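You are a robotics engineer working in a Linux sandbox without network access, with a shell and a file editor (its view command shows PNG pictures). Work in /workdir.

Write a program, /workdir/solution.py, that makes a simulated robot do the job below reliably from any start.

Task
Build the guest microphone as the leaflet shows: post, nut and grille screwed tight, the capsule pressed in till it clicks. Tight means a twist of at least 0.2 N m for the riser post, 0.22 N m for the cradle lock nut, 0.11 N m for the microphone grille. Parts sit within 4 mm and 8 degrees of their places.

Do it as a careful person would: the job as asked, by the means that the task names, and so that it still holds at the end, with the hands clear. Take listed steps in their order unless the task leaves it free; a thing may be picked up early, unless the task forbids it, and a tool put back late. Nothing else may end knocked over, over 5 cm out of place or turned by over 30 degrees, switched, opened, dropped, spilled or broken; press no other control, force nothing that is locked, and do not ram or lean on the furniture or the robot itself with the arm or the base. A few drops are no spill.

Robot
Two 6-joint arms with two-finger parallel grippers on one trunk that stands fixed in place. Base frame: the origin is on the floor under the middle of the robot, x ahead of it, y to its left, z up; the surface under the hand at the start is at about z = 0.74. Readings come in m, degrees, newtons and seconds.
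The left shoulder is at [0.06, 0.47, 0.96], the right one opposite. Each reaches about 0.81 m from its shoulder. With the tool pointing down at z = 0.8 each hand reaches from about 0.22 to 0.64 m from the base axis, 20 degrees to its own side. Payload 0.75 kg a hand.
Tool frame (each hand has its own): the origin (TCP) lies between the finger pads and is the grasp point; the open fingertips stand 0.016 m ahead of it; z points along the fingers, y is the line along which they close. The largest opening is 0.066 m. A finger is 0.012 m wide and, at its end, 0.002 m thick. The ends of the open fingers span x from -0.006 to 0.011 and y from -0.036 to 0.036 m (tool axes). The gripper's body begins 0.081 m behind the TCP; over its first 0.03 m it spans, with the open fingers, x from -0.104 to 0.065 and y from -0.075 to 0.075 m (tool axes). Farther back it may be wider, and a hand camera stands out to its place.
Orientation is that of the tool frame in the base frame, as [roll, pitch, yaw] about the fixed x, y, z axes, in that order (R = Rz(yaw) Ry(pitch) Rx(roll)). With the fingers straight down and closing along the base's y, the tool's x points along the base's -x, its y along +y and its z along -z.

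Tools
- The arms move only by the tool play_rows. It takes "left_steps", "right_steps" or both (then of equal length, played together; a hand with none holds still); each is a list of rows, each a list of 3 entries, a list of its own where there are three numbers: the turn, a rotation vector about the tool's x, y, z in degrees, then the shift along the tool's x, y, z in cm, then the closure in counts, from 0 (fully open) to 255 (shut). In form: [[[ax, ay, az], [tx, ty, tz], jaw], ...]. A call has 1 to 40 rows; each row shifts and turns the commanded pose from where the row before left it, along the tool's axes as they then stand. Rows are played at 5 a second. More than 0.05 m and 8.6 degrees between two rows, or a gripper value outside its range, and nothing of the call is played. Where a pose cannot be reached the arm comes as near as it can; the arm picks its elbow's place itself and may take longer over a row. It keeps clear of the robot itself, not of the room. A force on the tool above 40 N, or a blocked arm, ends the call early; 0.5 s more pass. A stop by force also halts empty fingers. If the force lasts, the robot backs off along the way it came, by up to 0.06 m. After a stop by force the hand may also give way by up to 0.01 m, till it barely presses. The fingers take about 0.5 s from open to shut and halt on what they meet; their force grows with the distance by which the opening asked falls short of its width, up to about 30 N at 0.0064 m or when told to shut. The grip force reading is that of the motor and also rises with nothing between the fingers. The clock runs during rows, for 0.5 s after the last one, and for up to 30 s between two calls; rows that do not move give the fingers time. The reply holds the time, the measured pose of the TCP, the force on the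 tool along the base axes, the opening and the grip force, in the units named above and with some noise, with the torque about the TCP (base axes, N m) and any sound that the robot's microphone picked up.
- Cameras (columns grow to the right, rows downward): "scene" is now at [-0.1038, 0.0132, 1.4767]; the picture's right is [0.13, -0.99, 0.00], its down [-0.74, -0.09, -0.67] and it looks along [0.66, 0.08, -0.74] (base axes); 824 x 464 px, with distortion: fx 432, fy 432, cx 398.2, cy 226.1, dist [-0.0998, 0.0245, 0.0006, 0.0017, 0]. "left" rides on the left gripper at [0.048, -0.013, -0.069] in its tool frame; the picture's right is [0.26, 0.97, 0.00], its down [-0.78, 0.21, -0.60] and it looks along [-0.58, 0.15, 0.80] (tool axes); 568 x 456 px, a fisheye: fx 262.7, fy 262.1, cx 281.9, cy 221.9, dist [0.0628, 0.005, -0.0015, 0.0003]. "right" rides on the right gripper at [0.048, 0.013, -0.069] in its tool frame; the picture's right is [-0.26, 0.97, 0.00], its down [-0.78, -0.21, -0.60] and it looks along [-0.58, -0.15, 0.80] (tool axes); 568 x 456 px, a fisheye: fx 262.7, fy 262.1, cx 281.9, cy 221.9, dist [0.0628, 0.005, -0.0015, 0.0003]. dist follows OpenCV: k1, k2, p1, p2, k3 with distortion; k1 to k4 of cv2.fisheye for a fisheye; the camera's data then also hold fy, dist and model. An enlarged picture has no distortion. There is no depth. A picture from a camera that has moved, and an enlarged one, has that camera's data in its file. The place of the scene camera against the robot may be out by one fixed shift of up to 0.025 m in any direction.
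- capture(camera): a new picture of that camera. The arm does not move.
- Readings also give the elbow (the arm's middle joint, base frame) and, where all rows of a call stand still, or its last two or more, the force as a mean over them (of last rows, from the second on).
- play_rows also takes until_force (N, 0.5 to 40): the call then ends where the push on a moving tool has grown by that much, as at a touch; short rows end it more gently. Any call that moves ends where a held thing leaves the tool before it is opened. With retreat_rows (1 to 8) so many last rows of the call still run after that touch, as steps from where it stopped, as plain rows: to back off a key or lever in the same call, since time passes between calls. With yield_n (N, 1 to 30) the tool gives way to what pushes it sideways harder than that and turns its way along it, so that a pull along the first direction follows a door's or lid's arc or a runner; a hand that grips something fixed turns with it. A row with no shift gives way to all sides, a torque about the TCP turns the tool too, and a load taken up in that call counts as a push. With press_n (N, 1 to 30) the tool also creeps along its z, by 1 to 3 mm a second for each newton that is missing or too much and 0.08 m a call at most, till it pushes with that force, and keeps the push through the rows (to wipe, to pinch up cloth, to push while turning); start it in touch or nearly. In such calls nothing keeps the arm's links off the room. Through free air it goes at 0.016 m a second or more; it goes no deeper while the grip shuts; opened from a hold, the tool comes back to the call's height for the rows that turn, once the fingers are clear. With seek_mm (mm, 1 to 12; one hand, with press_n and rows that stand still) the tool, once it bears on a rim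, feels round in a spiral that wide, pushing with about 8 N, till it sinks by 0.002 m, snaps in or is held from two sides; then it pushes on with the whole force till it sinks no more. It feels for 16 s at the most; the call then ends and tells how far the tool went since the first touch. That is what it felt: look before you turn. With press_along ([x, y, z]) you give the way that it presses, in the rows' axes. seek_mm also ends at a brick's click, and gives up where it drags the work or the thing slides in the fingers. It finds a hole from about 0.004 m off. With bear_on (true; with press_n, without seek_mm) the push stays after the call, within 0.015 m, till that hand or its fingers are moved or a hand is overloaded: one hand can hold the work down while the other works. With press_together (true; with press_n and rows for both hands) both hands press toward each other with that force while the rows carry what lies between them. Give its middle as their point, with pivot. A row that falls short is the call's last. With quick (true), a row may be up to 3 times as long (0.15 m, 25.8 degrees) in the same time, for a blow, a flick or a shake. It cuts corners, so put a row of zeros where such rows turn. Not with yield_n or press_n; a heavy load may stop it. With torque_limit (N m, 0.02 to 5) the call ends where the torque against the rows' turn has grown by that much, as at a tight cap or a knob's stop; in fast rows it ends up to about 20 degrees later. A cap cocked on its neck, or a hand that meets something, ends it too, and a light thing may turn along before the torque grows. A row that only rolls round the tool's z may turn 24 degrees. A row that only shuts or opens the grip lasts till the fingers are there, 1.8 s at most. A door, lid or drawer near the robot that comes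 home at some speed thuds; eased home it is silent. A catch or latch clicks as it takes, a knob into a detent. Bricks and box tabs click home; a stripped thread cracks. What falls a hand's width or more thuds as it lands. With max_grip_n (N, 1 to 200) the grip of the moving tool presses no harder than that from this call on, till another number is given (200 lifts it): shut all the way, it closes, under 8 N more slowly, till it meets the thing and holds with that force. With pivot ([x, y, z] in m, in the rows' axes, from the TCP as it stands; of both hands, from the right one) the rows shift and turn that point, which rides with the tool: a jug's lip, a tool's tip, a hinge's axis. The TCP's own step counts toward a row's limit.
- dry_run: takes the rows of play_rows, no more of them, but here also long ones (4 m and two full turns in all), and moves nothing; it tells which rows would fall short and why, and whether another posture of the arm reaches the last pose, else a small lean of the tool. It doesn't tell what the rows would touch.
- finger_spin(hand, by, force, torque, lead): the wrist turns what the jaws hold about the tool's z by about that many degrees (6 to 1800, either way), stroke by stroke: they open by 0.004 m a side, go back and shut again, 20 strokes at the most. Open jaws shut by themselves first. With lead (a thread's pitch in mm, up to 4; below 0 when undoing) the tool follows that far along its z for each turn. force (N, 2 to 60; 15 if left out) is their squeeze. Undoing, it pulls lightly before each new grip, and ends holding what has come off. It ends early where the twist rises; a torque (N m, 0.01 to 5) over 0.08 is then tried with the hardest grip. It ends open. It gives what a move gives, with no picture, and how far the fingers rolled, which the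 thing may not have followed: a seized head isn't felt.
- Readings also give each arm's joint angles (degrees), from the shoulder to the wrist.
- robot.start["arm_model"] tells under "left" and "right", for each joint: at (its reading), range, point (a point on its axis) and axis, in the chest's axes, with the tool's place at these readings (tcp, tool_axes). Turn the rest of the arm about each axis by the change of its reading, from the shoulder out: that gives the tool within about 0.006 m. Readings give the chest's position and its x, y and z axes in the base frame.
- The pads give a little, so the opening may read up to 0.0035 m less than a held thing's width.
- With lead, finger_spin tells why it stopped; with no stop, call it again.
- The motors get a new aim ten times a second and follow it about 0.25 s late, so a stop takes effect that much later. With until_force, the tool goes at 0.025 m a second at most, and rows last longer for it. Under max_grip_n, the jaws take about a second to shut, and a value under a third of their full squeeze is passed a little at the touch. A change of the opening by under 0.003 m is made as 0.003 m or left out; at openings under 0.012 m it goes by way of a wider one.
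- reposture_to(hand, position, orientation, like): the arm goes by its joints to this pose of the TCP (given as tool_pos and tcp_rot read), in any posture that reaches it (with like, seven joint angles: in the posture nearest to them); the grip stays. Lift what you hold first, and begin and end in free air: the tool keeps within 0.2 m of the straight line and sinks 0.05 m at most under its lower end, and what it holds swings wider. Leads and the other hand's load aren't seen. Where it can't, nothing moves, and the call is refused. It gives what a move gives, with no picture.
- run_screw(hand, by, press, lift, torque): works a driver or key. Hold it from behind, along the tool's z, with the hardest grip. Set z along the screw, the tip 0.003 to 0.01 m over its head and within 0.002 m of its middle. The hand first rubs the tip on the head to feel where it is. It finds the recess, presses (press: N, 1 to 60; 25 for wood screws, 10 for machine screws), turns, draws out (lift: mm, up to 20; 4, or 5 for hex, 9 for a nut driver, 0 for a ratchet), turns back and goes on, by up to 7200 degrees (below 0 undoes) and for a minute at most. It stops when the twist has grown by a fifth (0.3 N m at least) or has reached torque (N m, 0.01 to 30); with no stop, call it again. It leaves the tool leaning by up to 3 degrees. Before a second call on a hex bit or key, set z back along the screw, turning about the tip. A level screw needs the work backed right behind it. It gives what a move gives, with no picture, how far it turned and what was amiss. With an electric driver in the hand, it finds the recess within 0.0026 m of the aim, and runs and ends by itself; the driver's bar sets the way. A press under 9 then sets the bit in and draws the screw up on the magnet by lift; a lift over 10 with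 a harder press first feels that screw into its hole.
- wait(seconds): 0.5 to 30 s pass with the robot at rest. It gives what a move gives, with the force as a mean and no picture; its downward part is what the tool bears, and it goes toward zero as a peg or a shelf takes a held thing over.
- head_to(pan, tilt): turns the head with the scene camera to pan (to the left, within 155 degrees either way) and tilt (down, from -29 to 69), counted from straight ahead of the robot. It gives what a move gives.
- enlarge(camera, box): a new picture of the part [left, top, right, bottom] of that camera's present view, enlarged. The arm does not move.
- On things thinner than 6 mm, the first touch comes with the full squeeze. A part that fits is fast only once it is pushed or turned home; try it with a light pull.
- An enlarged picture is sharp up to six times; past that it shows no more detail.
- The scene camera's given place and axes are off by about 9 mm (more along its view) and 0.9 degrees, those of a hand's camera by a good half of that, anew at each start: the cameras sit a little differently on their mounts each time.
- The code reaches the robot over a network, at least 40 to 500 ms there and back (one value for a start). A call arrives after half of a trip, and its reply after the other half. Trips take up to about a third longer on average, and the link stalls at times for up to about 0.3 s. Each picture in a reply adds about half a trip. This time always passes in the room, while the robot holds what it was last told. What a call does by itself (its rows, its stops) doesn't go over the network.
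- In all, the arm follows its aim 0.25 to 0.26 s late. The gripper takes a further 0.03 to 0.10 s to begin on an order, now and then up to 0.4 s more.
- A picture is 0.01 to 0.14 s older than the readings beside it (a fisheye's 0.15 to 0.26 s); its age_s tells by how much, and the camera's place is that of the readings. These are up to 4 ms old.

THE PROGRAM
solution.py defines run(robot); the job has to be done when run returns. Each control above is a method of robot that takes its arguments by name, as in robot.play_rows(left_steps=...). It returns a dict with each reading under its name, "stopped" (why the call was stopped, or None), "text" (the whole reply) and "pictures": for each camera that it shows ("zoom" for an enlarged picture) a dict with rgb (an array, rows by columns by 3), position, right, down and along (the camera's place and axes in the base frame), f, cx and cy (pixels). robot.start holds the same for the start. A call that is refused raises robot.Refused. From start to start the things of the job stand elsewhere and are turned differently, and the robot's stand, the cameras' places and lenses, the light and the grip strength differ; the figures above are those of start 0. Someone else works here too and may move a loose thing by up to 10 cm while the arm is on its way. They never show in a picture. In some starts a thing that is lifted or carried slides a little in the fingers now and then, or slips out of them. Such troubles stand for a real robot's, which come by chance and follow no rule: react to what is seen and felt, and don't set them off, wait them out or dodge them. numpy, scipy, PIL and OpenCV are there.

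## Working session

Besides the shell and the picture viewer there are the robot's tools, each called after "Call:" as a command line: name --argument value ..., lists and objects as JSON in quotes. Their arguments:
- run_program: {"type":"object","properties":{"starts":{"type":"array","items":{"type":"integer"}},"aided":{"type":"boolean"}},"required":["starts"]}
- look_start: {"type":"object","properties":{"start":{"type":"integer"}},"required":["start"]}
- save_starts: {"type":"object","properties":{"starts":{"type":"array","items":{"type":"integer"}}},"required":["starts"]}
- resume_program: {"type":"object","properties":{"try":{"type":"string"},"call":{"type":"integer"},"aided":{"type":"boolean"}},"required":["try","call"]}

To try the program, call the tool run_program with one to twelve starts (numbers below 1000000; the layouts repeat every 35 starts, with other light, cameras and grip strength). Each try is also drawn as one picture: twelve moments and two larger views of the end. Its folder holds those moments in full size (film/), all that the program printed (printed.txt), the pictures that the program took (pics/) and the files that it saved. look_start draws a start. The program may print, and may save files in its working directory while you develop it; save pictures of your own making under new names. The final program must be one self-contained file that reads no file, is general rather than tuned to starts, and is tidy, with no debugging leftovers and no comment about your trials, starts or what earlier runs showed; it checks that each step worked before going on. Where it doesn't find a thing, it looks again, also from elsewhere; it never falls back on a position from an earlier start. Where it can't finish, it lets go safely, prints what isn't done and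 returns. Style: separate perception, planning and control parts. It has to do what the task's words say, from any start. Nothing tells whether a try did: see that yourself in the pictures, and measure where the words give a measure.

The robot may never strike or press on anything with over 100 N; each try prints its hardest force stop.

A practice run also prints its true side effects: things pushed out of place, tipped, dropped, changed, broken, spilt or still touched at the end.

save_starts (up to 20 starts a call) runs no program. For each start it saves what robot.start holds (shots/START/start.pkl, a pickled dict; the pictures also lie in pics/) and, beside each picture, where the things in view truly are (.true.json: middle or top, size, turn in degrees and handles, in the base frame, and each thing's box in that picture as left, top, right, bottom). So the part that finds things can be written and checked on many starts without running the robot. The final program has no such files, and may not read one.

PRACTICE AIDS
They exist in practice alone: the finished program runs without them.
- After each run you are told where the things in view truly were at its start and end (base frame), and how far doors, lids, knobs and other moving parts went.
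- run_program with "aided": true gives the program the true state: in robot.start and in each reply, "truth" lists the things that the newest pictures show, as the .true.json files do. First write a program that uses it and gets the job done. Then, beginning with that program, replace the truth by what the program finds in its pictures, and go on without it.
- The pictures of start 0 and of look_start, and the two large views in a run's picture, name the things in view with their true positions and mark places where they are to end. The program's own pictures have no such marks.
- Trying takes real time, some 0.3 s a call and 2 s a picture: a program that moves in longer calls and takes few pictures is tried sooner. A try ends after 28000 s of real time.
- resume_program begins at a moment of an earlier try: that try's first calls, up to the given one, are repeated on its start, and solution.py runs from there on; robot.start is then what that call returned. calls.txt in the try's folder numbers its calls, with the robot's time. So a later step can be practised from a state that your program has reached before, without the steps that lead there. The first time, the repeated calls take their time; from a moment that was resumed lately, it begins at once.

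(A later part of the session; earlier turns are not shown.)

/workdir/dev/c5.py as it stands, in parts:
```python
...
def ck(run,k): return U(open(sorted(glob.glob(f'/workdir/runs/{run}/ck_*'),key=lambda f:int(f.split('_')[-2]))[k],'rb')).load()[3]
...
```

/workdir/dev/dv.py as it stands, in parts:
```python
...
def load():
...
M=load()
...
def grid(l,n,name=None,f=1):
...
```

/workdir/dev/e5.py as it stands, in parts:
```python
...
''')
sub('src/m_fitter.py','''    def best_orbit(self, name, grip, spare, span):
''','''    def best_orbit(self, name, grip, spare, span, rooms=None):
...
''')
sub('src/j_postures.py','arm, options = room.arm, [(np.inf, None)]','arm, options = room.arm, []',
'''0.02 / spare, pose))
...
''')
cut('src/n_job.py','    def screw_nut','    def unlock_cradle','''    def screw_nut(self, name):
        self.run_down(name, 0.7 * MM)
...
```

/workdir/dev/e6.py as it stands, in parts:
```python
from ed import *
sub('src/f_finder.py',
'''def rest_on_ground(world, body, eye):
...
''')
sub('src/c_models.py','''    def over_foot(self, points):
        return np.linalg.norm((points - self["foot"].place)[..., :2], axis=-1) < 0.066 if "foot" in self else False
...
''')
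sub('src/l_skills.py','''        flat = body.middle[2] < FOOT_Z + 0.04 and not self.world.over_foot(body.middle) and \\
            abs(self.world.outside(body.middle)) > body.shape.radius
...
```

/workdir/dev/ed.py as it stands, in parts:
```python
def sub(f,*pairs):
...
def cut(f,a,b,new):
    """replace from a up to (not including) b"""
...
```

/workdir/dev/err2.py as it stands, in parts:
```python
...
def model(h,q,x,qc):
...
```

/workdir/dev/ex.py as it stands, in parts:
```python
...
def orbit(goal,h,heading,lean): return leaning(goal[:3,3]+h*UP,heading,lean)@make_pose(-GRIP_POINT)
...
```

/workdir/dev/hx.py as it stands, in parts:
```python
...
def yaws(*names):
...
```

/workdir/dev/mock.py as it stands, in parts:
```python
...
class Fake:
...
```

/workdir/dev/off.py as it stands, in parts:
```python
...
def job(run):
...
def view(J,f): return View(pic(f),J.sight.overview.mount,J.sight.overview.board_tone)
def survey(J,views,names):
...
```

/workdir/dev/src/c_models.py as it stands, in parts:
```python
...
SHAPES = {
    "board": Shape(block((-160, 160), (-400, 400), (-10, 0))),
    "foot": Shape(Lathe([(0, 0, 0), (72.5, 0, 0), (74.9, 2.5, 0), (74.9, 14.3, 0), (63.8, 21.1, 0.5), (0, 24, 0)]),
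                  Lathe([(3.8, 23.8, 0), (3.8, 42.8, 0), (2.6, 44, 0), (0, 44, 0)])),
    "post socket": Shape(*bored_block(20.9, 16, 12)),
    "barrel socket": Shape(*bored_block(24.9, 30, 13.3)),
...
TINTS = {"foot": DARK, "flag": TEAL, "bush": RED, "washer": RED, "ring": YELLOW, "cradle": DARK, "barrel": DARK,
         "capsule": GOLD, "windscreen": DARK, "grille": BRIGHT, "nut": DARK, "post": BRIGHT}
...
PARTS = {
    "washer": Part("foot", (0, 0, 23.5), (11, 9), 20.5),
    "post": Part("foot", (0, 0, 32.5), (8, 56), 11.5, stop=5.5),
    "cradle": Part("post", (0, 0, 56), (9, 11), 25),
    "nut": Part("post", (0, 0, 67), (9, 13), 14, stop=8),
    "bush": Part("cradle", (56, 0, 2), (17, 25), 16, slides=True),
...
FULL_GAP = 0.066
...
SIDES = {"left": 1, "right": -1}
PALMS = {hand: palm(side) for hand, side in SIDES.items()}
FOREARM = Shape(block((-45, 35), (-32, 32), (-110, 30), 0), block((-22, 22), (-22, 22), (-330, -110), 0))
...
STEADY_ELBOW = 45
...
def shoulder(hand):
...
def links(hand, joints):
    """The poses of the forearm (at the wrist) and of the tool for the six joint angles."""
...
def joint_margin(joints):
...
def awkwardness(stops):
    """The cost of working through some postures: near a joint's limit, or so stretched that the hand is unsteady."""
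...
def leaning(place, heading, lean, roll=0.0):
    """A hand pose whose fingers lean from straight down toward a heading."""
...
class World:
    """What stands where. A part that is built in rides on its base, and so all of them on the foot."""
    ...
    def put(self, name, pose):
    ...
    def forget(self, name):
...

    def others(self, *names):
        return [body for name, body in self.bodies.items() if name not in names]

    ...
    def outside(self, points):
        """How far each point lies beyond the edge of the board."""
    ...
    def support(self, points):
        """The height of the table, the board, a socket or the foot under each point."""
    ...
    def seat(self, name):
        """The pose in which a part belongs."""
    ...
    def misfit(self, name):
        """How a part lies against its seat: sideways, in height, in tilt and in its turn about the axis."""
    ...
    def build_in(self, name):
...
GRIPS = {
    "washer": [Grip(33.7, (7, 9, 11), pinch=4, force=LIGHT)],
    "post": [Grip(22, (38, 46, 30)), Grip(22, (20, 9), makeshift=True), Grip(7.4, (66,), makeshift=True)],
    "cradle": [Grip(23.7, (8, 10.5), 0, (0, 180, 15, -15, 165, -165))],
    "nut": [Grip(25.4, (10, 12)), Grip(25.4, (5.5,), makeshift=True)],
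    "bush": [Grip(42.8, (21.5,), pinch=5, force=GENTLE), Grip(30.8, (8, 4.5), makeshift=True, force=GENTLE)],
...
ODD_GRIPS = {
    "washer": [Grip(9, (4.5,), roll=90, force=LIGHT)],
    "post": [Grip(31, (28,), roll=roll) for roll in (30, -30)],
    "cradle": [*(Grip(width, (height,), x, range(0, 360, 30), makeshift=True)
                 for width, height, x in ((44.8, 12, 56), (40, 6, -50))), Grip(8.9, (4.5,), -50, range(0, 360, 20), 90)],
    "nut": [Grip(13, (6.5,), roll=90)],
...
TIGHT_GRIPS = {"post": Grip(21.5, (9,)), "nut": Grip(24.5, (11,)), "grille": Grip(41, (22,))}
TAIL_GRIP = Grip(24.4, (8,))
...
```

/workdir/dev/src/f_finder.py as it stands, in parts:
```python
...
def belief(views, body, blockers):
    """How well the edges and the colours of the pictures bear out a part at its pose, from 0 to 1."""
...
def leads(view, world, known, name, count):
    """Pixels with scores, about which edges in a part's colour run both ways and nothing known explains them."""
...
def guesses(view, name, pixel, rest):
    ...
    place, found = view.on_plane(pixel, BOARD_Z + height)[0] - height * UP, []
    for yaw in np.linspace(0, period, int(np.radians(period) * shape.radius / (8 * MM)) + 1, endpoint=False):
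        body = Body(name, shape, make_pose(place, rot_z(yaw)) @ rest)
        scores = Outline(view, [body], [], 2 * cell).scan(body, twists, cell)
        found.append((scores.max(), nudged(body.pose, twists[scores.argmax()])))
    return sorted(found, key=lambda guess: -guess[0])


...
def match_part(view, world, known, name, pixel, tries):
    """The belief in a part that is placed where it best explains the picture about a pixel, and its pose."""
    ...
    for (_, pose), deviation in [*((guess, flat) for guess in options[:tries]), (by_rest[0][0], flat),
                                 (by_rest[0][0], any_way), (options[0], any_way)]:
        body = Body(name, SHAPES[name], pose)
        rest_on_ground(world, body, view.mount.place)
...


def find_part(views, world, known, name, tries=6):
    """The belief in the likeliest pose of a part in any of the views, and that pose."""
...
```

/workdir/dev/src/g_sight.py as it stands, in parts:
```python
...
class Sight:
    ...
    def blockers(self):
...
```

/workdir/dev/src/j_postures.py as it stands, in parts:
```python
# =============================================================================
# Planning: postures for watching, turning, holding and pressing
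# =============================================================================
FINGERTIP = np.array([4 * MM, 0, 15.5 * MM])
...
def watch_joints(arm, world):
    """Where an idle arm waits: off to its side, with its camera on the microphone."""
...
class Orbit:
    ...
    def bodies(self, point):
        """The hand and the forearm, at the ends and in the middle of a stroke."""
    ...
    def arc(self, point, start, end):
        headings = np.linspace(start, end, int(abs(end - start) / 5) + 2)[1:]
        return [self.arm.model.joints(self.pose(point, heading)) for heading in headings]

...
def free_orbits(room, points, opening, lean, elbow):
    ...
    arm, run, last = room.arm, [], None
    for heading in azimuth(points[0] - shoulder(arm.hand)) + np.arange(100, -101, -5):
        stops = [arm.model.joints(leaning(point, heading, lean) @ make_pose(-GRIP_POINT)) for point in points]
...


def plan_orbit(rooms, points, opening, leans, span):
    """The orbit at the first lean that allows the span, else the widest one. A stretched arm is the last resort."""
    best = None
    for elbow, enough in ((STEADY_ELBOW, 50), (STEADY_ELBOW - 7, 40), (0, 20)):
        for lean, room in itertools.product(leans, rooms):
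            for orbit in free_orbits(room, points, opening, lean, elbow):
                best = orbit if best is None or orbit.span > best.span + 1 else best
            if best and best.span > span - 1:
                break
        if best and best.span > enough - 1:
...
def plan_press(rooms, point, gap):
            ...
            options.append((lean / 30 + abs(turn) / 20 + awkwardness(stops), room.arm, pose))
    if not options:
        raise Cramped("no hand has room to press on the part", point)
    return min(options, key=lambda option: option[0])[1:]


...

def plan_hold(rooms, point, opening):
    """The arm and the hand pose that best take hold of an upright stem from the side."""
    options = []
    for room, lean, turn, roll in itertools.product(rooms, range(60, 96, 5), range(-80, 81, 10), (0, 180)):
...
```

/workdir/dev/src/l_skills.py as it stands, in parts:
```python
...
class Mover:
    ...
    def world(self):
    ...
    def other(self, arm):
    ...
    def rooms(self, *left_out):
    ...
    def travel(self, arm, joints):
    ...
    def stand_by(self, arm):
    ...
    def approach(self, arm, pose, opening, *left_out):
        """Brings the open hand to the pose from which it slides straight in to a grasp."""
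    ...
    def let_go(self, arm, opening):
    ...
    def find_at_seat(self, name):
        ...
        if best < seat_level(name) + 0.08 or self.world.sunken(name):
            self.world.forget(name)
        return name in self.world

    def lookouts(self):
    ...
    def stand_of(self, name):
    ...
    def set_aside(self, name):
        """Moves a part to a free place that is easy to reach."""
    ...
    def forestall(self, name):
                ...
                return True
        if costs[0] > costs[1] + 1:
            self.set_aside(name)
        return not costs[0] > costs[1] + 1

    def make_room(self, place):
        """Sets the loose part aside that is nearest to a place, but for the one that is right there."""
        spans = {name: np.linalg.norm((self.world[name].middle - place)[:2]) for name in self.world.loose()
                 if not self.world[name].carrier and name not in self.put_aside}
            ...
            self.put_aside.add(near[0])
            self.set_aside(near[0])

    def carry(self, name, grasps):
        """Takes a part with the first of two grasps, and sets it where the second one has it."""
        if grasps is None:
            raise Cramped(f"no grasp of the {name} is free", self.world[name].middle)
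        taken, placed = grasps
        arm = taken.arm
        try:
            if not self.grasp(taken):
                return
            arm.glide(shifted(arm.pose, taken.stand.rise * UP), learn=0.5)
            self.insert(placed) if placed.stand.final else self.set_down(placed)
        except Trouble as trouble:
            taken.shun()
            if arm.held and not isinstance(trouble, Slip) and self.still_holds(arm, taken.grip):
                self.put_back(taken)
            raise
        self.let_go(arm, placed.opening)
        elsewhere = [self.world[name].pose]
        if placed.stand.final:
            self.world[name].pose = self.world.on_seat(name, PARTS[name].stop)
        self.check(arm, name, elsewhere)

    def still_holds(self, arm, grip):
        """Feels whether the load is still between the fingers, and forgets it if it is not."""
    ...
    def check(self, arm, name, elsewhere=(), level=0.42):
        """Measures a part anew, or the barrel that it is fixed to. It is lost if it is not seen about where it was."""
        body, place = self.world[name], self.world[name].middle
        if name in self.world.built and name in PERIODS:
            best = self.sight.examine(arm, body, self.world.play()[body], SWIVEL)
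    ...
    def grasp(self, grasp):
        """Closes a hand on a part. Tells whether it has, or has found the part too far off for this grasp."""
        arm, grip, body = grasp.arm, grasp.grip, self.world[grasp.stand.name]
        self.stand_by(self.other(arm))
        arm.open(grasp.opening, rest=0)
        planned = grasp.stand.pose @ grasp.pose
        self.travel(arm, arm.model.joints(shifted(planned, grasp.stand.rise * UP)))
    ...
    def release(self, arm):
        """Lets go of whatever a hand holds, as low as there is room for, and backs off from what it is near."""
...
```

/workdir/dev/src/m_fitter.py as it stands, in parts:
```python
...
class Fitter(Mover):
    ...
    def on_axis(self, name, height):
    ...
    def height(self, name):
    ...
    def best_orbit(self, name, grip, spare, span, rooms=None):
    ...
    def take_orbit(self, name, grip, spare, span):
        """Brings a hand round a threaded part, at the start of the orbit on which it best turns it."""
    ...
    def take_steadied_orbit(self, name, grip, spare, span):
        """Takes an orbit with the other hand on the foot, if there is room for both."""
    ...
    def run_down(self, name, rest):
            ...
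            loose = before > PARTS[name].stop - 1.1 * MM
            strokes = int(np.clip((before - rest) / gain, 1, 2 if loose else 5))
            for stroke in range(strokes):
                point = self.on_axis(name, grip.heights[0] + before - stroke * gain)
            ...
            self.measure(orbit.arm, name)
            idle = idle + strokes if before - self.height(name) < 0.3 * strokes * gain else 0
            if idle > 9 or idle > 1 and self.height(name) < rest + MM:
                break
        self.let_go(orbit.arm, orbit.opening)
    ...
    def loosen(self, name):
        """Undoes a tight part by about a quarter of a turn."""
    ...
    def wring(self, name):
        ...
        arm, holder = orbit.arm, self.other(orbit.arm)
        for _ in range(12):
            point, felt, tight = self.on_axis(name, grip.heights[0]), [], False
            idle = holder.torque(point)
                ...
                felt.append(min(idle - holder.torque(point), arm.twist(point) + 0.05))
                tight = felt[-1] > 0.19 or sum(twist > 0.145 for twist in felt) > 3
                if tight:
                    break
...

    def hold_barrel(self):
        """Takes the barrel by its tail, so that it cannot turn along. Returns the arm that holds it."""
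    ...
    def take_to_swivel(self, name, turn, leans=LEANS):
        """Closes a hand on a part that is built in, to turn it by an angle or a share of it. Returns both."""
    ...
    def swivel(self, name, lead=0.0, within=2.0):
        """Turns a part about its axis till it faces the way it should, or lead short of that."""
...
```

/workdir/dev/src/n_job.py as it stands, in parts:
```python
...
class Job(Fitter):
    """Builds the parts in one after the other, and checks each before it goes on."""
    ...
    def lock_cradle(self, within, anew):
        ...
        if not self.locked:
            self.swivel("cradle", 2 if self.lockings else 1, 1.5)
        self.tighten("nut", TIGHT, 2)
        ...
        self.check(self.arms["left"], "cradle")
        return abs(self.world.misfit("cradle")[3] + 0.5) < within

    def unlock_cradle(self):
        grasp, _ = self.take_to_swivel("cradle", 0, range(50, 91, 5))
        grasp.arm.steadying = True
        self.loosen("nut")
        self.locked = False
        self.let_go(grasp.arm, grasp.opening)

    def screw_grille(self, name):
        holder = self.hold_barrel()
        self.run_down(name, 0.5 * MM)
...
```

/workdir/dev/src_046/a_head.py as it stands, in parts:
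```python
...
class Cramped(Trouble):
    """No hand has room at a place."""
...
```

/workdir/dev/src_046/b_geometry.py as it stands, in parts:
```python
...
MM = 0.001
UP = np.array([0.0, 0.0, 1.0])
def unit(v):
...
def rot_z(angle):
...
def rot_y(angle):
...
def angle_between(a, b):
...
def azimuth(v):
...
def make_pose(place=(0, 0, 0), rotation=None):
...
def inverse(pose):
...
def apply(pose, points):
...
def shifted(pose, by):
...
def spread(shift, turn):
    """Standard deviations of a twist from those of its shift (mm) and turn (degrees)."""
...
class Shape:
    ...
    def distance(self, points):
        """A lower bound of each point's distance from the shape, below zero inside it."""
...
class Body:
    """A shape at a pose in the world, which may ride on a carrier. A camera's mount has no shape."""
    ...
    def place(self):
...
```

```bash
cd /workdir/dev; export OPENBLAS_NUM_THREADS=1; cat > e7.py <<'E'
from ed import *
sub('src/f_finder.py','''    for yaw in np.linspace(0, period, int(np.radians(period) * shape.radius / (8 * MM)) + 1, endpoint=False):
''','''    yaws = np.linspace(0, period, int(np.radians(period) * shape.radius / (8 * MM)) + 1, endpoint=False)
    for yaw in yaws:
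''','''    return sorted(found, key=lambda guess: -guess[0])
''','''    return [found[k] for k in best_apart(np.array([score for score, _ in found]) + 1, yaws[:, None], 13, 5)]
''','''                                 (by_rest[0][0], any_way), (options[0], any_way)]:
''','''                                 *((guess, any_way) for guess in (*by_rest[0][:3], options[0]))]:
''')
E
python e7.py; python t4.py | head -12; cat > t5.py <<'E'
from off import *
import os
for s in sys.argv[1:]:
    J,v,H=job(s); W=J.world; t=time.process_time(); out=[]; zs=[f for f in H[2:16] if json.load(open(f))['f']>1.3*json.load(open(H[0]))['f']]
    for n in TINTS:
        known=[W['board'],*J.sight.blockers()]
        b,p=find_part(v,W,known,n); b2=0
        if b>.3:
            m=apply(p,SHAPES[n].middle); V=min((view(J,f) for f in zs),key=lambda V:np.linalg.norm(V.project(m)-V.size/2))
            if V.shows(V.project(m),30): b2,p=match_part(V,W,known,n,V.project(m),5)
            if (b2 or b)>.47: W.put(n,p)
            m=apply(p,SHAPES[n].middle)*1e3
            out.append(f'{n[:4]} {b*100:.0f}/{b2*100:.0f} {m[0]:.0f},{m[1]:.0f},{m[2]:.0f} t{angle_between(p[:3,2],UP):.0f}')
        else: out.append(n+' none')
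    print(s,round(time.process_time()-t),'|'.join(out),flush=True)
E
R="046_start32 046_start33 046_start34 046_start61 046_start65 046_start48 046_start51 046_start64 046_start66 045_start20 045_start22 045_start23 045_start24 045_start25 045_start27 045_start28"; mkdir -p /tmp/old; cp dv.py off.py t5.py mock.py f0.pkl /tmp/old/; rm -rf /tmp/old/src; cp -r src_046 /tmp/old/src; (cd /tmp/old; python t5.py $R > /tmp/old.txt 2>&1) & python t5.py $R > /tmp/new.txt 2>&1; wait; cat > t6.py <<'E'
import re
for a,b in zip(open('/tmp/old.txt'),open('/tmp/new.txt')):
    (s,ta,A),(_,tb,B)=a.split(' ',2),b.split(' ',2); d=[]
    for x,y in zip(A.strip().split('|'),B.strip().split('|')):
        u,v=[list(map(int,re.findall(r'-?\d+',k))) for k in (x,y)]
        if len(u)!=len(v) or any(abs(i-j)>3 for i,j in zip(u,v)) or min(v[:2])<62: d.append(x+' => '+y)
    print(s,ta,tb,*d,sep=' | ')
E
python t6.py
```

```text
0.08895472023018983 [464 256]
   0.57 0.92 [463.4  182.02 775.  ] [ 0. -0. -1.] -156
   0.44 1.0 [476.69 187.05 775.  ] [0. 0. 1.] 23
   0.48 1.0 [469.43 183.92 775.01] [0. 0. 1.] -157
   0.44 1.0 [476.69 187.05 775.  ] [0. 0. 1.] 23
   0.46 0.97 [472.71 185.83 779.8 ] [0.04 0.07 1.  ] 23
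   0.76 0.97 [473.47 185.18 769.29] [-0.16  0.01  0.99] -156
   0.43 0.97 [479.42 166.31 767.46] [-0.15 -0.    0.99] -178
   0.65 0.92 [474.36 184.79 764.28] [ 0.11 -0.08 -0.99] -156
0.07758373633299434 [256 100]
   0.28 0.68 [727.89 417.92 749.  ] [-0.  0.  1.] -68
   0.32 0.68 [727.35 463.32 749.  ] [-0.  0.  1.] 109
Still running in the background as job /tmp/bash_jobs.1000/e5238807e33a (pid 18209).
```

```bash
cd /workdir/dev; wc -l /tmp/old.txt /tmp/new.txt; python t6.py
```

```text
   16 /tmp/old.txt
   15 /tmp/new.txt
   31 total
{'board': (459, 6), 'foot': (1638, 51), 'post socket': (567, 16), 'barrel socket': (977, 16), 'capsule socket': (421, 16), 'washer': (270, 26), 'post': (414, 34), 'cradle': (777, 74), 'nut': (198, 18), 'bush': (568, 34), 'barrel': (893, 42), 'flag': (1046, 16), 'ring': (320, 26), 'capsule': (228, 34), 'grille': (667, 41), 'windscreen': (1223, 41)}Traceback (most recent call last):
  File "/workdir/dev/t6.py", line 10, in <module>
    t=time.time(); S=M.Sight(R(),{}); q=S.find_board(); print(run,q,S.world['board'].place,truth0(int(run.split('start')[1]))['board']['centre'],time.time()-t)
                     ~~~~~~~^^^^^^^^
TypeError: Sight.__init__() takes 2 positional arguments but 3 were given
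```

```bash
cd /workdir/dev; tail -n +13 /tmp/bash_jobs.1000/e5238807e33a/stdout | cut -c1-600; tail -5 /tmp/bash_jobs.1000/e5238807e33a/stderr; head -3 /tmp/new.txt | cut -c1-500
```

```text
046_start32 | 30 | 34
Traceback (most recent call last):
  File "/workdir/dev/t6.py", line 6, in <module>
    if len(u)!=len(v) or any(abs(i-j)>3 for i,j in zip(u,v)) or min(v[:2])<62: d.append(x+' => '+y)
                                                                ~~~^^^^^^^
ValueError: min() iterable argument is empty
046_start32 34 foot 87/83 469,44,772 t0|flag 91/86 419,-135,766 t0|bush 91/91 586,331,763 t0|wash 85/86 390,226,755 t0|ring 90/93 288,-207,756 t1|crad 83/84 426,375,759 t0|barr 87/86 492,-242,809 t0|caps 81/86 351,-85,761 t90|wind 92/90 557,196,777 t3|gril 83/75 499,-349,774 t0|nut 91/84 547,267,757 t0|post 67/76 528,367,761 t90
046_start33 45 foot none|flag 88/94 352,-310,766 t0|bush 90/91 473,363,763 t0|wash 85/86 504,238,755 t0|ring 85/95 620,-230,756 t0|crad 84/85 386,206,759 t0|barr 55/51 395,-440,758 t90|caps 83/89 419,2,761 t90|wind 88/87 593,171,776 t0|gril 83/78 380,-168,774 t0|nut 90/85 636,326,757 t0|post 70/77 475,291,761 t90
046_start34 34 foot 81/81 505,-23,772 t0|flag 88/94 359,3,766 t0|bush 89/90 584,272,763 t0|wash 90/90 454,321,755 t0|ring 90/91 346,-402,756 t1|crad 86/86 367,241,759 t0|barr 89/87 409,-161,809 t0|caps 82/85 309,-215,761 t90|wind 88/89 487,241,777 t3|gril 80/75 544,-309,774 t0|nut 91/84 417,131,757 t0|post 61/62 645,103,755 t84
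```

```bash
cd /workdir/dev; sed -i 's/min(v\[:2\])<62/min(v[:2]+[99])<62/' t6.py; python t6.py | cut -c1-500; grep -c none /tmp/old.txt /tmp/new.txt; grep -o "^[0-9_a-z]* \|[a-z]* none" /tmp/new.txt | tr '\n' ' '
```

```text
046_start32 | 30 | 34
046_start33 | 39 | 45 | barr 55/51 395,-440,758 t90 => barr 55/51 395,-440,758 t90
046_start34 | 31 | 34 | post 61/62 645,103,755 t84 => post 61/62 645,103,755 t84
046_start61 | 29 | 32
046_start65 | 41 | 43 | post 48/49 658,240,761 t90 => post 44/41 653,239,761 t90
046_start48 | 36 | 35
046_start51 | 28 | 28 | barr 44/48 606,98,789 t45 => barrel none | post 54/73 456,298,761 t90 => post 54/73 456,298,761 t90
046_start64 | 28 | 32
046_start66 | 36 | 47 | post 53/63 567,312,761 t90 => post 53/63 567,312,761 t90
045_start20 | 29 | 33
045_start22 | 29 | 32
045_start23 | 33 | 31 | foot 32/25 614,395,772 t161 => foot none | flag 87/88 363,-123,766 t0 => flag 92/89 363,-123,766 t1 | post 43/33 689,208,751 t90 => post 43/34 689,209,751 t90
045_start24 | 30 | 31
045_start25 | 31 | 33 | post 56/66 591,356,761 t91 => post 56/66 591,356,761 t91
045_start27 | 31 | 31 | post 54/72 442,209,761 t90 => post 54/72 442,209,761 t90
045_start28 | 28 | 29
/tmp/old.txt:2
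/tmp/new.txt:4
046_start32  046_start33  foot none 046_start34  046_start61  046_start65  046_start48  046_start51  barrel none 046_start64  046_start66  045_start20  045_start22  045_start23  foot none 045_start24  045_start25  foot none 045_start27  045_start28  
```

```bash
cd /workdir/dev; export OPENBLAS_NUM_THREADS=1; cat > t4.py <<'E'
from off import *
ims=[]
for s in ('046_start33','045_start23','046_start51'):
    J,v,H=job(s); W=J.world; known=[W['board'],*J.sight.blockers()]; n='foot' if s[-2:]!='51' else 'barrel'
    for V in v:
        L=leads(V,W,known,n,6); im=V.rgb[:,:,::-1].copy()
        for k,(sc,px) in enumerate(L): cv2.putText(im,f'{sc*100:.1f}',px.tolist(),0,.5,(0,255,0),1); cv2.circle(im,px.tolist(),3,(0,0,255),-1)
        ims.append(im)
        if n=='foot':
            b=Body(n,SHAPES[n],make_pose(W['board'].place+[.04,0,0])); search([V],[b],[],b,spread([3,3,.1],.1)); print(s,belief([V],b,[]),quality([V],[b],[]),[round(match_part(V,W,known,n,px,3)[0],2) for sc,px in L[:3]])
dv.grid(ims,2,'a',.8)
E
python t4.py
```

```text
046_start33 0.8747584576065743 0.8747584576065743 [np.float64(0.23), np.float64(0.07), np.float64(0.21)]
046_start33 0.87638770581241 0.87638770581241 [np.float64(0.2), np.float64(0.17), np.float64(0.06)]
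045_start23 0.7259110107967185 0.7259110107967185 [np.float64(0.13), np.float64(0.3), np.float64(0.29)]
045_start23 0.7533710058889233 0.7533710058889233 [np.float64(0.21), np.float64(0.02), np.float64(0.75)]
```

View /workdir/dev/v/a.png

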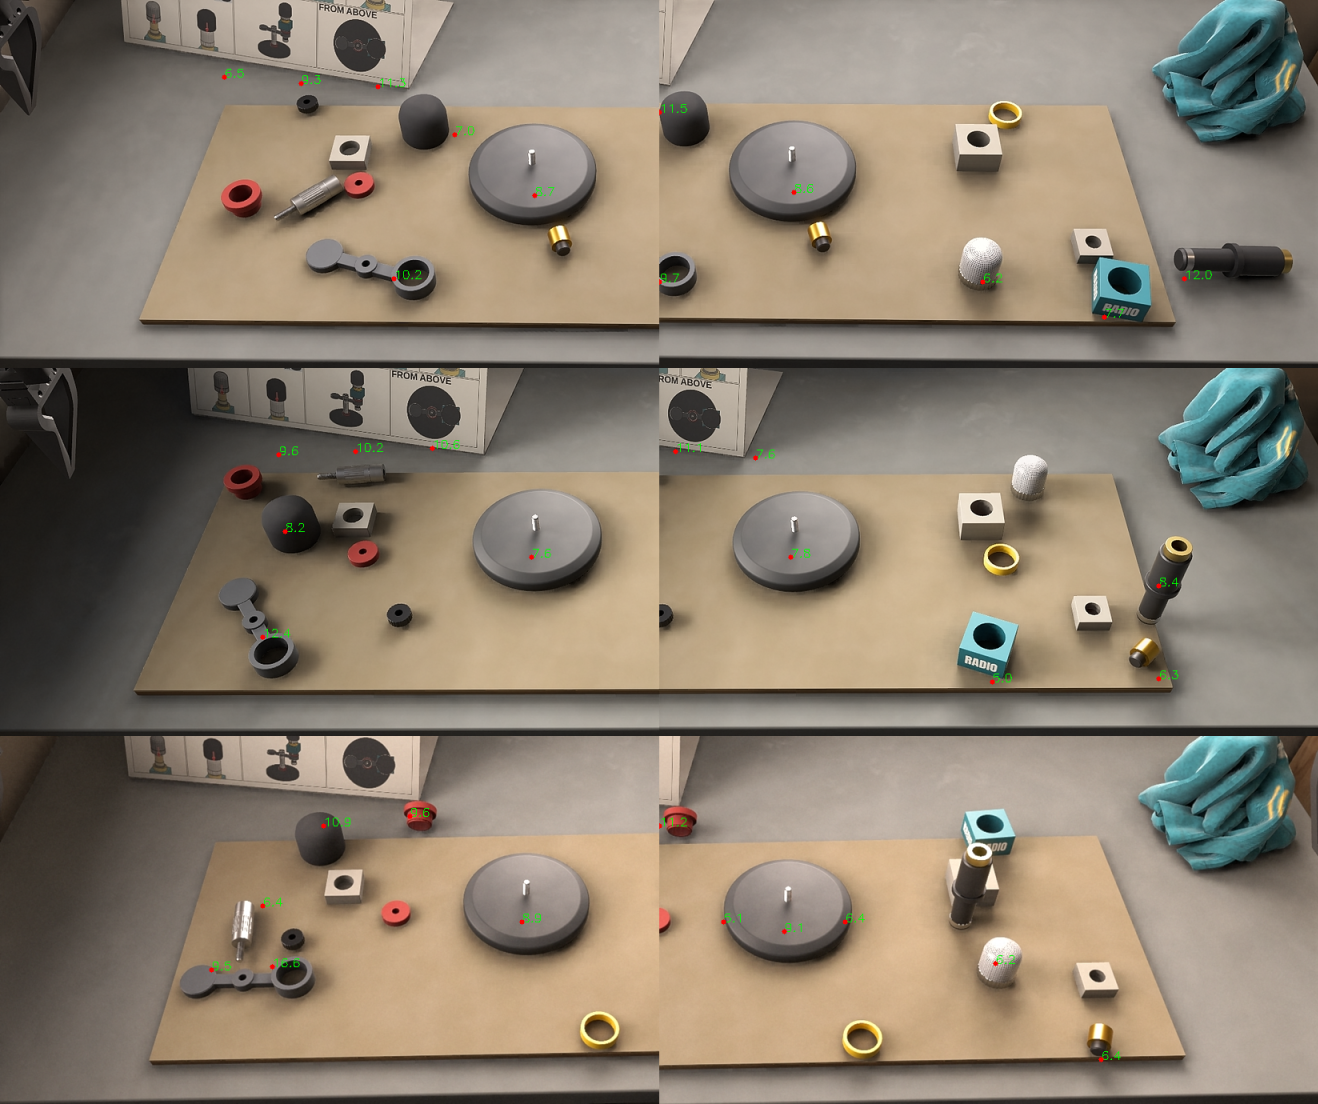

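```bash
cd /workdir/dev; export OPENBLAS_NUM_THREADS=1; cat > e8.py <<'E'
from ed import *
sub('src/f_finder.py','name, tries=6):','name, tries=9):')
sub('src/c_models.py','''    def others(self, *names):''','''    def lose(self, name):
        """Forgets a part, and notes that it was not where it seemed to be."""
        self.misses.append((name, self[name].middle))
        self.forget(name)

    def others(self, *names):''')
# orbits
sub('src/j_postures.py','np.arange(100, -101, -5):','np.arange(100, -101, -2.5):',
'''    """The orbit at the first lean that allows the span, else the widest one. A stretched arm is the last resort."""
    best = None
    for elbow, enough in ((STEADY_ELBOW, 50), (STEADY_ELBOW - 7, 40), (0, 20)):
        for lean, room in itertools.product(leans, rooms):
''','''    """The orbit at the first lean that allows the span, else the widest one.

    A stretched arm and then a level hand are the last resorts.
    """
    best, level = None, range(70, 91, 5)
    for elbow, enough, more in ((STEADY_ELBOW, 50, ()), (STEADY_ELBOW - 7, 40, ()), (0, 20, ()), (0, 10, level)):
        for lean, room in itertools.product(more or leans, rooms):
''','''int(abs(end - start) / 5) + 2)[1:]
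        return''','''int(abs(end - start) / 3) + 2)[1:]
        return''',
'''def plan_hold(rooms, point, opening):
    """The arm and the hand pose that best take hold of an upright stem from the side."""
''','''def plan_holds(rooms, point, opening):
    """The arms and the hand poses that take hold of an upright stem from the side, the best ones first."""
''','''    if not options:
        raise Cramped("no hand has room to hold the barrel", point)
    return min(options, key=lambda option: option[0])[1:]
''','''    return [option[1:] for option in sorted(options, key=lambda option: option[0])]


def shoves(world, name):
    """The shifts of a part, with their gains, that slide it to where it has more room or is easier to reach."""
    body, others = world[name], world.others("board", name)
    cloud = apply(body.pose, body.shape.cloud[::2])

    def room(shift):
        return min(other.shape.distance(apply(inverse(other.pose), cloud + shift)).min() for other in others)

    def worth(shift):
        reach = min(np.linalg.norm((body.middle + shift - shoulder(hand))[:2]) for hand in SIDES)
        return min(room(shift), 0.035) - 0.6 * max(reach - 0.55, 0) - max(world.outside(body.middle + shift) + 0.03, 0) / 2

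    for heading, length in itertools.product(range(0, 360, 15), (0.025, 0.045)):
        shift = rot_z(heading) @ [length, 0, 0]
        climb = (world.support(cloud + shift) - cloud[:, 2]).max()
        if climb < 4 * MM and min(room(share * shift) for share in (0.2, 0.5, 1)) > min(room(0) - MM, 2 * MM):
            rolls = np.cross(body.axis, unit(shift))[2] ** 2
            yield shift, worth(shift) - worth(0) - 8 * MM * rolls - 0.1 * length


def behind(room, body, shift):
    """The hand poses, with their costs, from which the shut fingertips can push a part by a shift."""
    arm, way = room.arm, unit(shift)
    cloud = apply(body.pose, body.shape.cloud)
    low = cloud[:, 2].min()
    middle = body.middle * [1, 1, 0] + (low + np.clip(0.3 * (body.middle[2] - low) + 2 * MM, 4 * MM, 7 * MM)) * UP
    in_line = (cloud - middle)[abs(np.cross(cloud - middle, way)[:, 2]) < 5 * MM]
    for lean, turn, roll in itertools.product(range(0, 61, 15), (0, 25, -25), (0, 60, -60, 90, -90)):
        for gap in (7 * MM, 12 * MM):
            point = middle + ((in_line @ way).min(initial=0) - gap) * way
            pose = leaning(point, azimuth(point - shoulder(arm.hand)) + turn, lean, roll) @ make_pose(-FINGERTIP)
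            stops = reachable(arm, pose, HOVER)
            if stops and min(room.clearance(joints, 0, 4 * MM) for joints in stops) > 2.5 * MM:
                yield awkwardness(stops) + lean / 90 + gap / 0.02, pose
                break


def plan_shove(world, rooms, free_rooms, name):
    """The arm, the hand pose and the shift that best push a part out of a tight place.

    The free rooms are those without the part.
    """
    for shift, gain in sorted(shoves(world, name), key=lambda shove: -shove[1]):
        options = [(cost, hand, pose) for hand in rooms if gain > 2 * MM
                   for cost, pose in behind(rooms[hand], world[name], shift)]
        for _, hand, pose in sorted(options, key=lambda option: option[0]):
            arm, stroke = rooms[hand].arm, shift + 6 * MM * unit(shift)
            path = arm.line(pose, shifted(pose, stroke))
            if reachable(arm, shifted(pose, stroke), HOVER) and abs(np.diff(path, axis=0)).max() < 15 and \\
                    min(free_rooms[hand].clearance(joints, 0, 4 * MM) for joints in path) > 2.5 * MM:
                return arm, pose, stroke
    raise Cramped(f"no grasp of the {name} is free", world[name].middle)
''')
sub('src/j_postures.py','for watching, turning, holding and pressing','for watching, turning, holding, pressing and pushing')
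sub('src/l_skills.py','''        if costs[0] > costs[1] + 1:
            self.set_aside(name)
        return not costs[0] > costs[1] + 1
''','''        if costs[0] < min(costs[1] + 1, 20):
            return True
        self.set_aside(name)
        return False
''','''        """Sets the loose part aside that is nearest to a place, but for the one that is right there."""
''','''        """Sets the loose part aside that is nearest to a place. With none left, one that is right there is sought anew."""
''','''            self.set_aside(near[0])

''','''            self.set_aside(near[0])
        for name in spans:
            if not near and spans[name] < 0.015:
                self.world.lose(name)

    def shove(self, name):
        """Pushes a part that cannot be grasped some way off with the shut fingertips."""
        body = self.world[name]
        arm, pose, stroke = plan_shove(self.world, self.rooms(), self.rooms(name), name)
        self.stand_by(self.other(arm))
        arm.open(0, rest=0)
        self.travel(arm, arm.model.joints(shifted(pose, HOVER * UP)))
        planned = body.middle
        self.check(arm, name)
        pose = shifted(pose, (body.middle - planned) * [1, 1, 0])
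        if np.linalg.norm(body.middle - planned) < 0.012 and self.room(arm).clearance(arm.model.joints(pose), 0) > 0:
            arm.glide(shifted(pose, 0.012 * UP), learn=0.7)
            arm.settle(shifted(pose, MM * UP), 1.5 * MM, 1.5 * MM, FINGERTIP, 4)
            for share in (0.35, 0.7, 1):
                arm.glide(shifted(pose, share * stroke + MM * UP), 0.06, learn=0.3)
            arm.glide(shifted(pose, 0.85 * stroke + 2 * HOVER * UP), learn=0.5, rest=2)
            self.world.forget(name)
            self.stand_by(arm)

''','''        """Takes a part with the first of two grasps, and sets it where the second one has it."""
        if grasps is None:
            raise Cramped(f"no grasp of the {name} is free", self.world[name].middle)
''','''        """Takes a part with the first of two grasps, and sets it where the second one has it. Without any, shoves it."""
        if grasps is None:
            return self.shove(name)
''','''        body, place = self.world[name], self.world[name].middle
''','''        body, before = self.world[name], self.world[name].pose
''','''            self.world.forget(name)
            self.world.misses.append((name, place))
''','''            if name not in self.world.built:
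                body.pose = before
            self.world.lose(name)
''')
sub('src/m_fitter.py','''            strokes = int(np.clip((before - rest) / gain, 1, 2 if loose else 5))
''','''            strokes = int(np.clip((before - rest) / gain, 1, max(250 // orbit.span, 5) // (2 if loose else 1)))
''','''            idle = idle + strokes if before - self.height(name) < 0.3 * strokes * gain else 0
            if idle > 9 or idle > 1 and self.height(name) < rest + MM:
''','''            idle = idle + strokes * orbit.span if before - self.height(name) < 0.3 * strokes * gain else 0
            if idle > (100 if self.height(name) < rest + MM else 800):
''','''        for _ in range(12):
            point, felt''','''        for _ in range(int(6 + 450 / orbit.span)):
            point, felt''','''sum(twist > 0.145 for twist in felt) > 3
''','''sum(twist > 0.145 for twist in felt) > min(orbit.span / 8 - 1, 3)
''')
cut('src/m_fitter.py','    def hold_barrel','        self.stand_by(self.other(arm))\n        self.approach(arm, pose, opening)\n        self.sight','''    def hold_barrel(self, name, spare):
        """Takes the barrel by its tail, so that the other hand has room to turn a part. Returns the arm that holds it."""
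        barrel, tail, opening = self.world["barrel"], TAIL_GRIP.heights[0] * UP, TAIL_GRIP.width + 12 * MM
        planned, options = apply(barrel.pose, tail), []
        for arm, pose in plan_holds(self.rooms("barrel").values(), planned, opening)[:32:4]:
            room = self.room(self.other(arm), name, joints=arm.model.joints(pose))
            with contextlib.suppress(Cramped):
                options.append((self.best_orbit(name, TIGHT_GRIPS[name], spare, 50, [room]).span, arm, pose))
                if options[-1][0] > 49:
                    break
        if not options:
            raise Cramped(f"no hand has room to hold the barrel while the {name} is turned", planned)
        _, arm, pose = max(options, key=lambda option: option[0])
''')
sub('src/n_job.py','''        grasp, _ = self.take_to_swivel("cradle", 0, range(50, 91, 5))
        grasp.arm.steadying = True
        self.loosen("nut")
        self.locked = False
        self.let_go(grasp.arm, grasp.opening)
''','''        """Undoes the nut while the other hand keeps the cradle, and so the post, from going along."""
        if "barrel" in self.world.built:
            holder = self.hold_barrel("nut", 7.5 * MM)
        else:
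            holder = self.take_to_swivel("cradle", 0, range(50, 91, 5))[0].arm
            holder.steadying = True
        self.loosen("nut")
        self.locked = False
        self.let_go(holder, min(holder.gap + 0.012, FULL_GAP))
''','self.hold_barrel()','self.hold_barrel(name, 10 * MM)',
'''self.swivel("cradle", 2 if self.lockings else 1, 1.5)''','''self.swivel("cradle", 3 if self.lockings else 1.5, 1.5)''',
'''self.world.misfit("cradle")[3] + 0.5) < within''','''self.world.misfit("cradle")[3]) < within''')
E
python e8.py; grep -n "plan_hold\b" *.py src/*.py | head; awk 'length>125{print FILENAME": "FNR}' src/*.py; grep -n "plan_hold\|hold_barrel" hx.py mock.py
```

```text
e3.py:147:'''def plan_hold(rooms''','''def plan_foothold(room, busy, foot):
e3.py:163:def plan_hold(rooms''',
e8.py:25:'''def plan_hold(rooms, point, opening):
t_hold.py:20:        pt=apply(W['barrel'].pose,[0,0,z]); P=plan_hold(room,pt,.04)
hx.py:133:    for n in ('find','move','recover','run_down','tighten','swivel','press','set_down','insert','put_back','hold_barrel','review','loosen','find_at_seat','set_aside','make_room'): trace(M.Job,n)
mock.py:42:    wrapm('hold_barrel',lambda:w(.0244))
```

```bash
cd /workdir/dev; export OPENBLAS_NUM_THREADS=1; cat > e9.py <<'E'
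from ed import *
sub('src/c_models.py','''    def lose(self, name):
        """Forgets a part, and notes that it was not where it seemed to be."""
        self.misses.append((name, self[name].middle))
''','''    def lose(self, name, place):
        """Forgets a part, and notes that it has been missed at a place."""
        self.misses.append((name, place))
''')
sub('src/l_skills.py','''        body, before = self.world[name], self.world[name].pose
''','''        body, place = self.world[name], self.world[name].middle
''','''            if name not in self.world.built:
                body.pose = before
            self.world.lose(name)
''','''            self.world.lose(name, place)
''','''                self.world.lose(name)
''','''                self.world.lose(name, place)
''','''            self.world.forget(name)
            self.stand_by(arm)
''','''            body.pose = shifted(body.pose, 0.85 * stroke)
            self.stand_by(arm)
            self.world.forget(name)
''')
E
python e9.py; sed -i "s/wrapm('hold_barrel',lambda:w(.0244))/wrapm('hold_barrel',lambda *a:w(.0244),lambda r,*a:log.append('B'+r.hand[0]))/" mock.py; sed -i "s/'set_aside','make_room')/'set_aside','make_room','shove')/" hx.py; cat > t4.py <<'E'
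from c5 import *
import time
J=ck('045_start26',0); W=J.world
from off import job,view,survey
J2,v,H=job('046_start61'); survey(J2,v,['foot','capsule','barrel','flag','grille','ring'])
print(W['board'].place,J2.world['board'].place)
J=J2; W=J.world
for world in (W,):
    t=time.time(); n='capsule'
    print([(np.round(s*1e3)[:2].tolist(),round(g*1e3)) for s,g in sorted(shoves(W,n),key=lambda x:-x[1])][:8])
    a,p,s=plan_shove(W,J.rooms(),J.rooms(n),n); print(a.hand,apply(p,FINGERTIP)*1e3,p[:3,2],p[:3,1],s*1e3,a.model.joints(p),time.time()-t)
    print(Stand(J.rooms(n),n,shifted(W[n].pose,s*.85)).least_cost(grasp_kinds(n,GRIPS,ODD_GRIPS)),J.stand_of(n).least_cost(grasp_kinds(n,GRIPS,ODD_GRIPS)))
E
python t4.py
```

```text
foot 0.87 (array([470.05,  43.32, 772.01]), array([-0., -0.,  1.]), 0)
capsule 0.58 (array([384.99,  14.55, 764.5 ]), array([0., 0., 1.]), 0)
barrel 0.85 (array([319.77,   9.53, 809.  ]), array([0., 0., 1.]), 0)
flag 0.82 (array([507.07, -82.78, 766.  ]), array([ 0., -0.,  1.]), 70)
grille 0.82 (array([ 335.77, -101.5 ,  773.65]), array([0., 0., 1.]), 0)
ring 0.88 (array([326.87,  79.56, 755.5 ]), array([-0., -0.,  1.]), 0)
[0.41 0.02 0.75] [0.43 0.04 0.75]
[([-12.0, -43.0], 29), ([-23.0, -39.0], 21), ([-0.0, -45.0], 18), ([-13.0, -22.0], 18), ([-22.0, 12.0], 18), ([-18.0, -18.0], 14), ([-24.0, 6.0], 13), ([-18.0, 18.0], 13)]
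left [389.72  32.19 756.35] [ 0.15 -0.69 -0.71] [ 0.15 -0.69  0.71] [ -8.02 -29.94   0.  ] [ -44.77   39.52  104.98  -99.9    23.45 -144.31] 6.96030330657959
0.5192055464247888 1.0670794537223378
```

```bash
cd /workdir/dev; export OPENBLAS_NUM_THREADS=1; cat > t4.py <<'E'
from c5 import *
import time
from off import job,view,survey
J,v,H=job('046_start61'); survey(J,v,['foot','flag','ring','barrel','capsule','grille']); W=J.world; n='capsule'
c=np.array([.523,-.1966,.7614])-np.array([.48,-.199,0])+W['barrel socket'].place*[1,1,0]
R=rot_z(azimuth([-.6,-.8]))@rot_y(90); W.put(n,make_pose(c-R@SHAPES[n].middle,R))
pickle.dump({n:b.pose for n,b in W.bodies.items()},open('w61.pkl','wb'))
t=time.time()
print([(np.round(s*1e3)[:2].tolist(),round(g*1e3)) for s,g in sorted(shoves(W,n),key=lambda x:-x[1])][:8])
a,p,s=plan_shove(W,J.rooms(),J.rooms(n),n); print(a.hand,apply(p,FINGERTIP)*1e3,p[:3,2],p[:3,1],s*1e3,a.model.joints(p),time.time()-t)
print(Stand(J.rooms(n),n,shifted(W[n].pose,s*.85)).least_cost(grasp_kinds(n,GRIPS,ODD_GRIPS)),J.stand_of(n).least_cost(grasp_kinds(n,GRIPS,ODD_GRIPS)))
E
python t4.py
```

```text
foot 0.87 (array([470.05,  43.32, 772.01]), array([-0., -0.,  1.]), 0)
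flag 0.82 (array([507.07, -82.78, 766.  ]), array([ 0., -0.,  1.]), 70)
ring 0.88 (array([326.87,  79.56, 755.5 ]), array([-0., -0.,  1.]), 0)
barrel 0.87 (array([319.5 ,   9.47, 809.06]), array([0.01, 0.  , 1.  ]), 0)
capsule 0.72 (array([ 543.07, -174.56,  761.4 ]), array([-0.65, -0.76, -0.  ]), 140)
grille 0.82 (array([ 335.77, -101.5 ,  773.65]), array([0., 0., 1.]), 0)
[([12.0, -43.0], 13), ([-0.0, -45.0], 11), ([23.0, -39.0], 8), ([32.0, -32.0], 5), ([13.0, -22.0], 3), ([18.0, -18.0], 3), ([6.0, -24.0], 3), ([-0.0, -25.0], 3)]
right [ 536.58 -150.55  755.53] [ 0.  0. -1.] [0.02 1.   0.  ] [ 13.2  -49.26   0.  ] [33.49 60.52 45.73 -0.18 73.5  34.71] 0.3925812244415283
0.995147249556459 inf
```

```bash
cd /workdir/dev; export OPENBLAS_NUM_THREADS=1; cat > t7.py <<'E'
from off import *
class Stop(Exception): pass
def scene(x,y):
    R=Fake(); J=Job(R); W=J.sight.world=World(np.array([x-.04,y,.75])); W.put('foot',make_pose([x,y,.75]))
    for n in list(PARTS)[:-1]: W.put(n,W.seat(n)); W.build_in(n)
    J.sight.locate=lambda a:None; J.sight.examine=lambda *a,**k:.8; J.measure=lambda *a:None; J.check=lambda *a,**k:None
    return R,J,W
M.Arm.PLAY=np.zeros(6)
def d(J,n,o): return f'{o.arm.hand[0]}{o.lean}/{o.span:.0f}e{min(j[2] for j in o.arc(J.on_axis(n,TIGHT_GRIPS[n].heights[0]),o.first,o.last)):.0f}'
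for x,y in eval(sys.argv[1]):
    out=[]; t=time.time()
    for n,sp in (('grille',.01),('nut',.0075)):
        R,J,W=scene(x,y); R.width=.0244
        try:
            h=J.hold_barrel(n,sp); out.append(n+' B'+h.hand[0]); out.append(d(J,n,J.take_orbit(n,TIGHT_GRIPS[n],sp,60)))
            if n=='nut':
                for a in J.arms.values(): J.release(a)
                g,l=J.take_to_swivel('cradle',7); out.append('sw'+g.arm.hand[0]+f'{g.grip.x*1e3:.0f}'); J.release(g.arm)
                out.append(d(J,n,J.take_steadied_orbit(n,TIGHT_GRIPS[n],sp,60))+'H'*any(a.steadying for a in J.arms.values()))
        except Trouble as e: out.append(str(e))
    print(x,y,*out,round(time.time()-t),flush=True)
E
python t7.py "[(.555,-.065),(.565,-.077),(.572,-.082),(.505,-.065),(.455,-.065),(.555,-.015),(.505,-.015)]" & python t7.py "[(.565,.035),(.565,.097),(.505,.085),(.445,.097),(.445,.035),(.445,-.015),(.505,.035)]"; wait
```

```text
0.565 0.035 grille Br l55/60e50 nut Br l45/60e47 swl-50 l45/60e47 15
0.555 -0.065 grille Br l65/40e27 nut Br l50/50e38 swl-50 l50/50e38 27
0.565 0.097 grille Bl r55/50e47 nut Br l35/60e48 swl-50 l35/60e48H 13
0.505 0.085 grille Br l35/60e61 nut Br l35/60e59 swl-50 l35/60e59H 15
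0.565 -0.077 grille Br l90/12e41 nut Br l55/40e40 swl-50 l55/40e40 36
0.445 0.097 grille Br l35/60e80 nut Br l35/60e73 swl-50 l35/60e73H 21
0.445 0.035 grille Br l35/60e62 nut Br l35/60e66 swl-50 l35/60e66H 20
0.572 -0.082 grille Br l70/15e23 nut Br l55/45e29 swl-50 l55/45e29H 38
0.445 -0.015 grille Br l40/60e51 nut Br l35/60e57 swl-50 l35/60e57H 25
0.505 0.035 grille Br l40/60e51 nut Br l35/60e54 swl-50 l35/60e54H 15
0.505 -0.065 grille Br l60/50e40 nut Br l45/58e45 swl-50 l45/58e45 25
0.455 -0.065 the left arm finds no clear way the left arm finds no clear way 3
0.555 -0.015 grille Br l55/45e39 nut Br l45/52e47 swl-50 l45/52e47 19
0.505 -0.015 grille Br l55/60e52 nut Br l40/60e49 swl-50 l40/60e49H 18
```

```bash
cd /workdir/dev; export OPENBLAS_NUM_THREADS=1; cat > t8.py <<'E'
import sys; sys.argv=['','[]']
exec(open('t7.py').read())
for x,y in [(.455,-.065),(.44,-.03),(.44,-.015),(.44,.1),(.455,-.04)]:
    R,J,W=scene(x,y)
    for a in J.arms.values():
        j=watch_joints(a,W); f,p=a.model.links(j); r=J.room(a)
        print(x,y,a.hand,j,round(joint_margin(j)),round(1e3*r.clearance(j,.066,.1)),round(1e3*r.gap_to(PALMS[a.hand],p,.1)),round(1e3*r.gap_to(FOREARM,f,.1)))
        try: J.stand_by(a)
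        except Trouble as e: print(e)
E
python t8.py; (python cov.py 14 capsule nut ring washer 2>&1 | cut -c1-150 | tail -20)
```

```text
0.455 -0.065 left [-59.91 -17.03 132.62  15.09  25.3  -21.29] 12 -4 100 6
the left arm finds no clear way
0.455 -0.065 right [ 32.85 -38.68 147.52  20.06  33.79 -30.13] 17 95 100 100
0.44 -0.03 left [-58.61 -24.82 138.95  12.56  26.44 -17.87] 13 -4 100 6
0.44 -0.03 right [ 46.93 -35.91 146.06   4.02  29.65  -5.84] 17 95 100 100
0.44 -0.015 left [-56.25 -27.6  140.93   8.98  26.82 -12.8 ] 14 1 100 11
0.44 -0.015 right [ 50.47 -33.17 144.49  -0.65  28.38   0.93] 15 95 100 100
0.44 0.1 left [-22.06 -46.62 151.06 -26.95  41.96  42.73] 14 95 100 100
0.44 0.1 right [ 66.53 -12.3  128.2  -23.91  27.01  34.31] 14 95 100 100
0.455 -0.04 left [-56.62 -21.34 136.26  10.05  25.31 -14.16] 12 2 100 12
0.455 -0.04 right [ 40.47 -34.94 145.52  12.33  30.09 -18.  ] 17 95 100 100
capsule
14/14 endwise 1 52s
nut
13/14 endwise 1 64s
  s8 nograsp tilt0 [ 0.7  -0.12] d0.72 out20 barrel socket 73
ring
14/14 endwise 1 48s
washer
13/14 endwise 2 63s
  s8 nograsp tilt0 [ 0.7  -0.12] d0.72 out20 barrel socket 69
```

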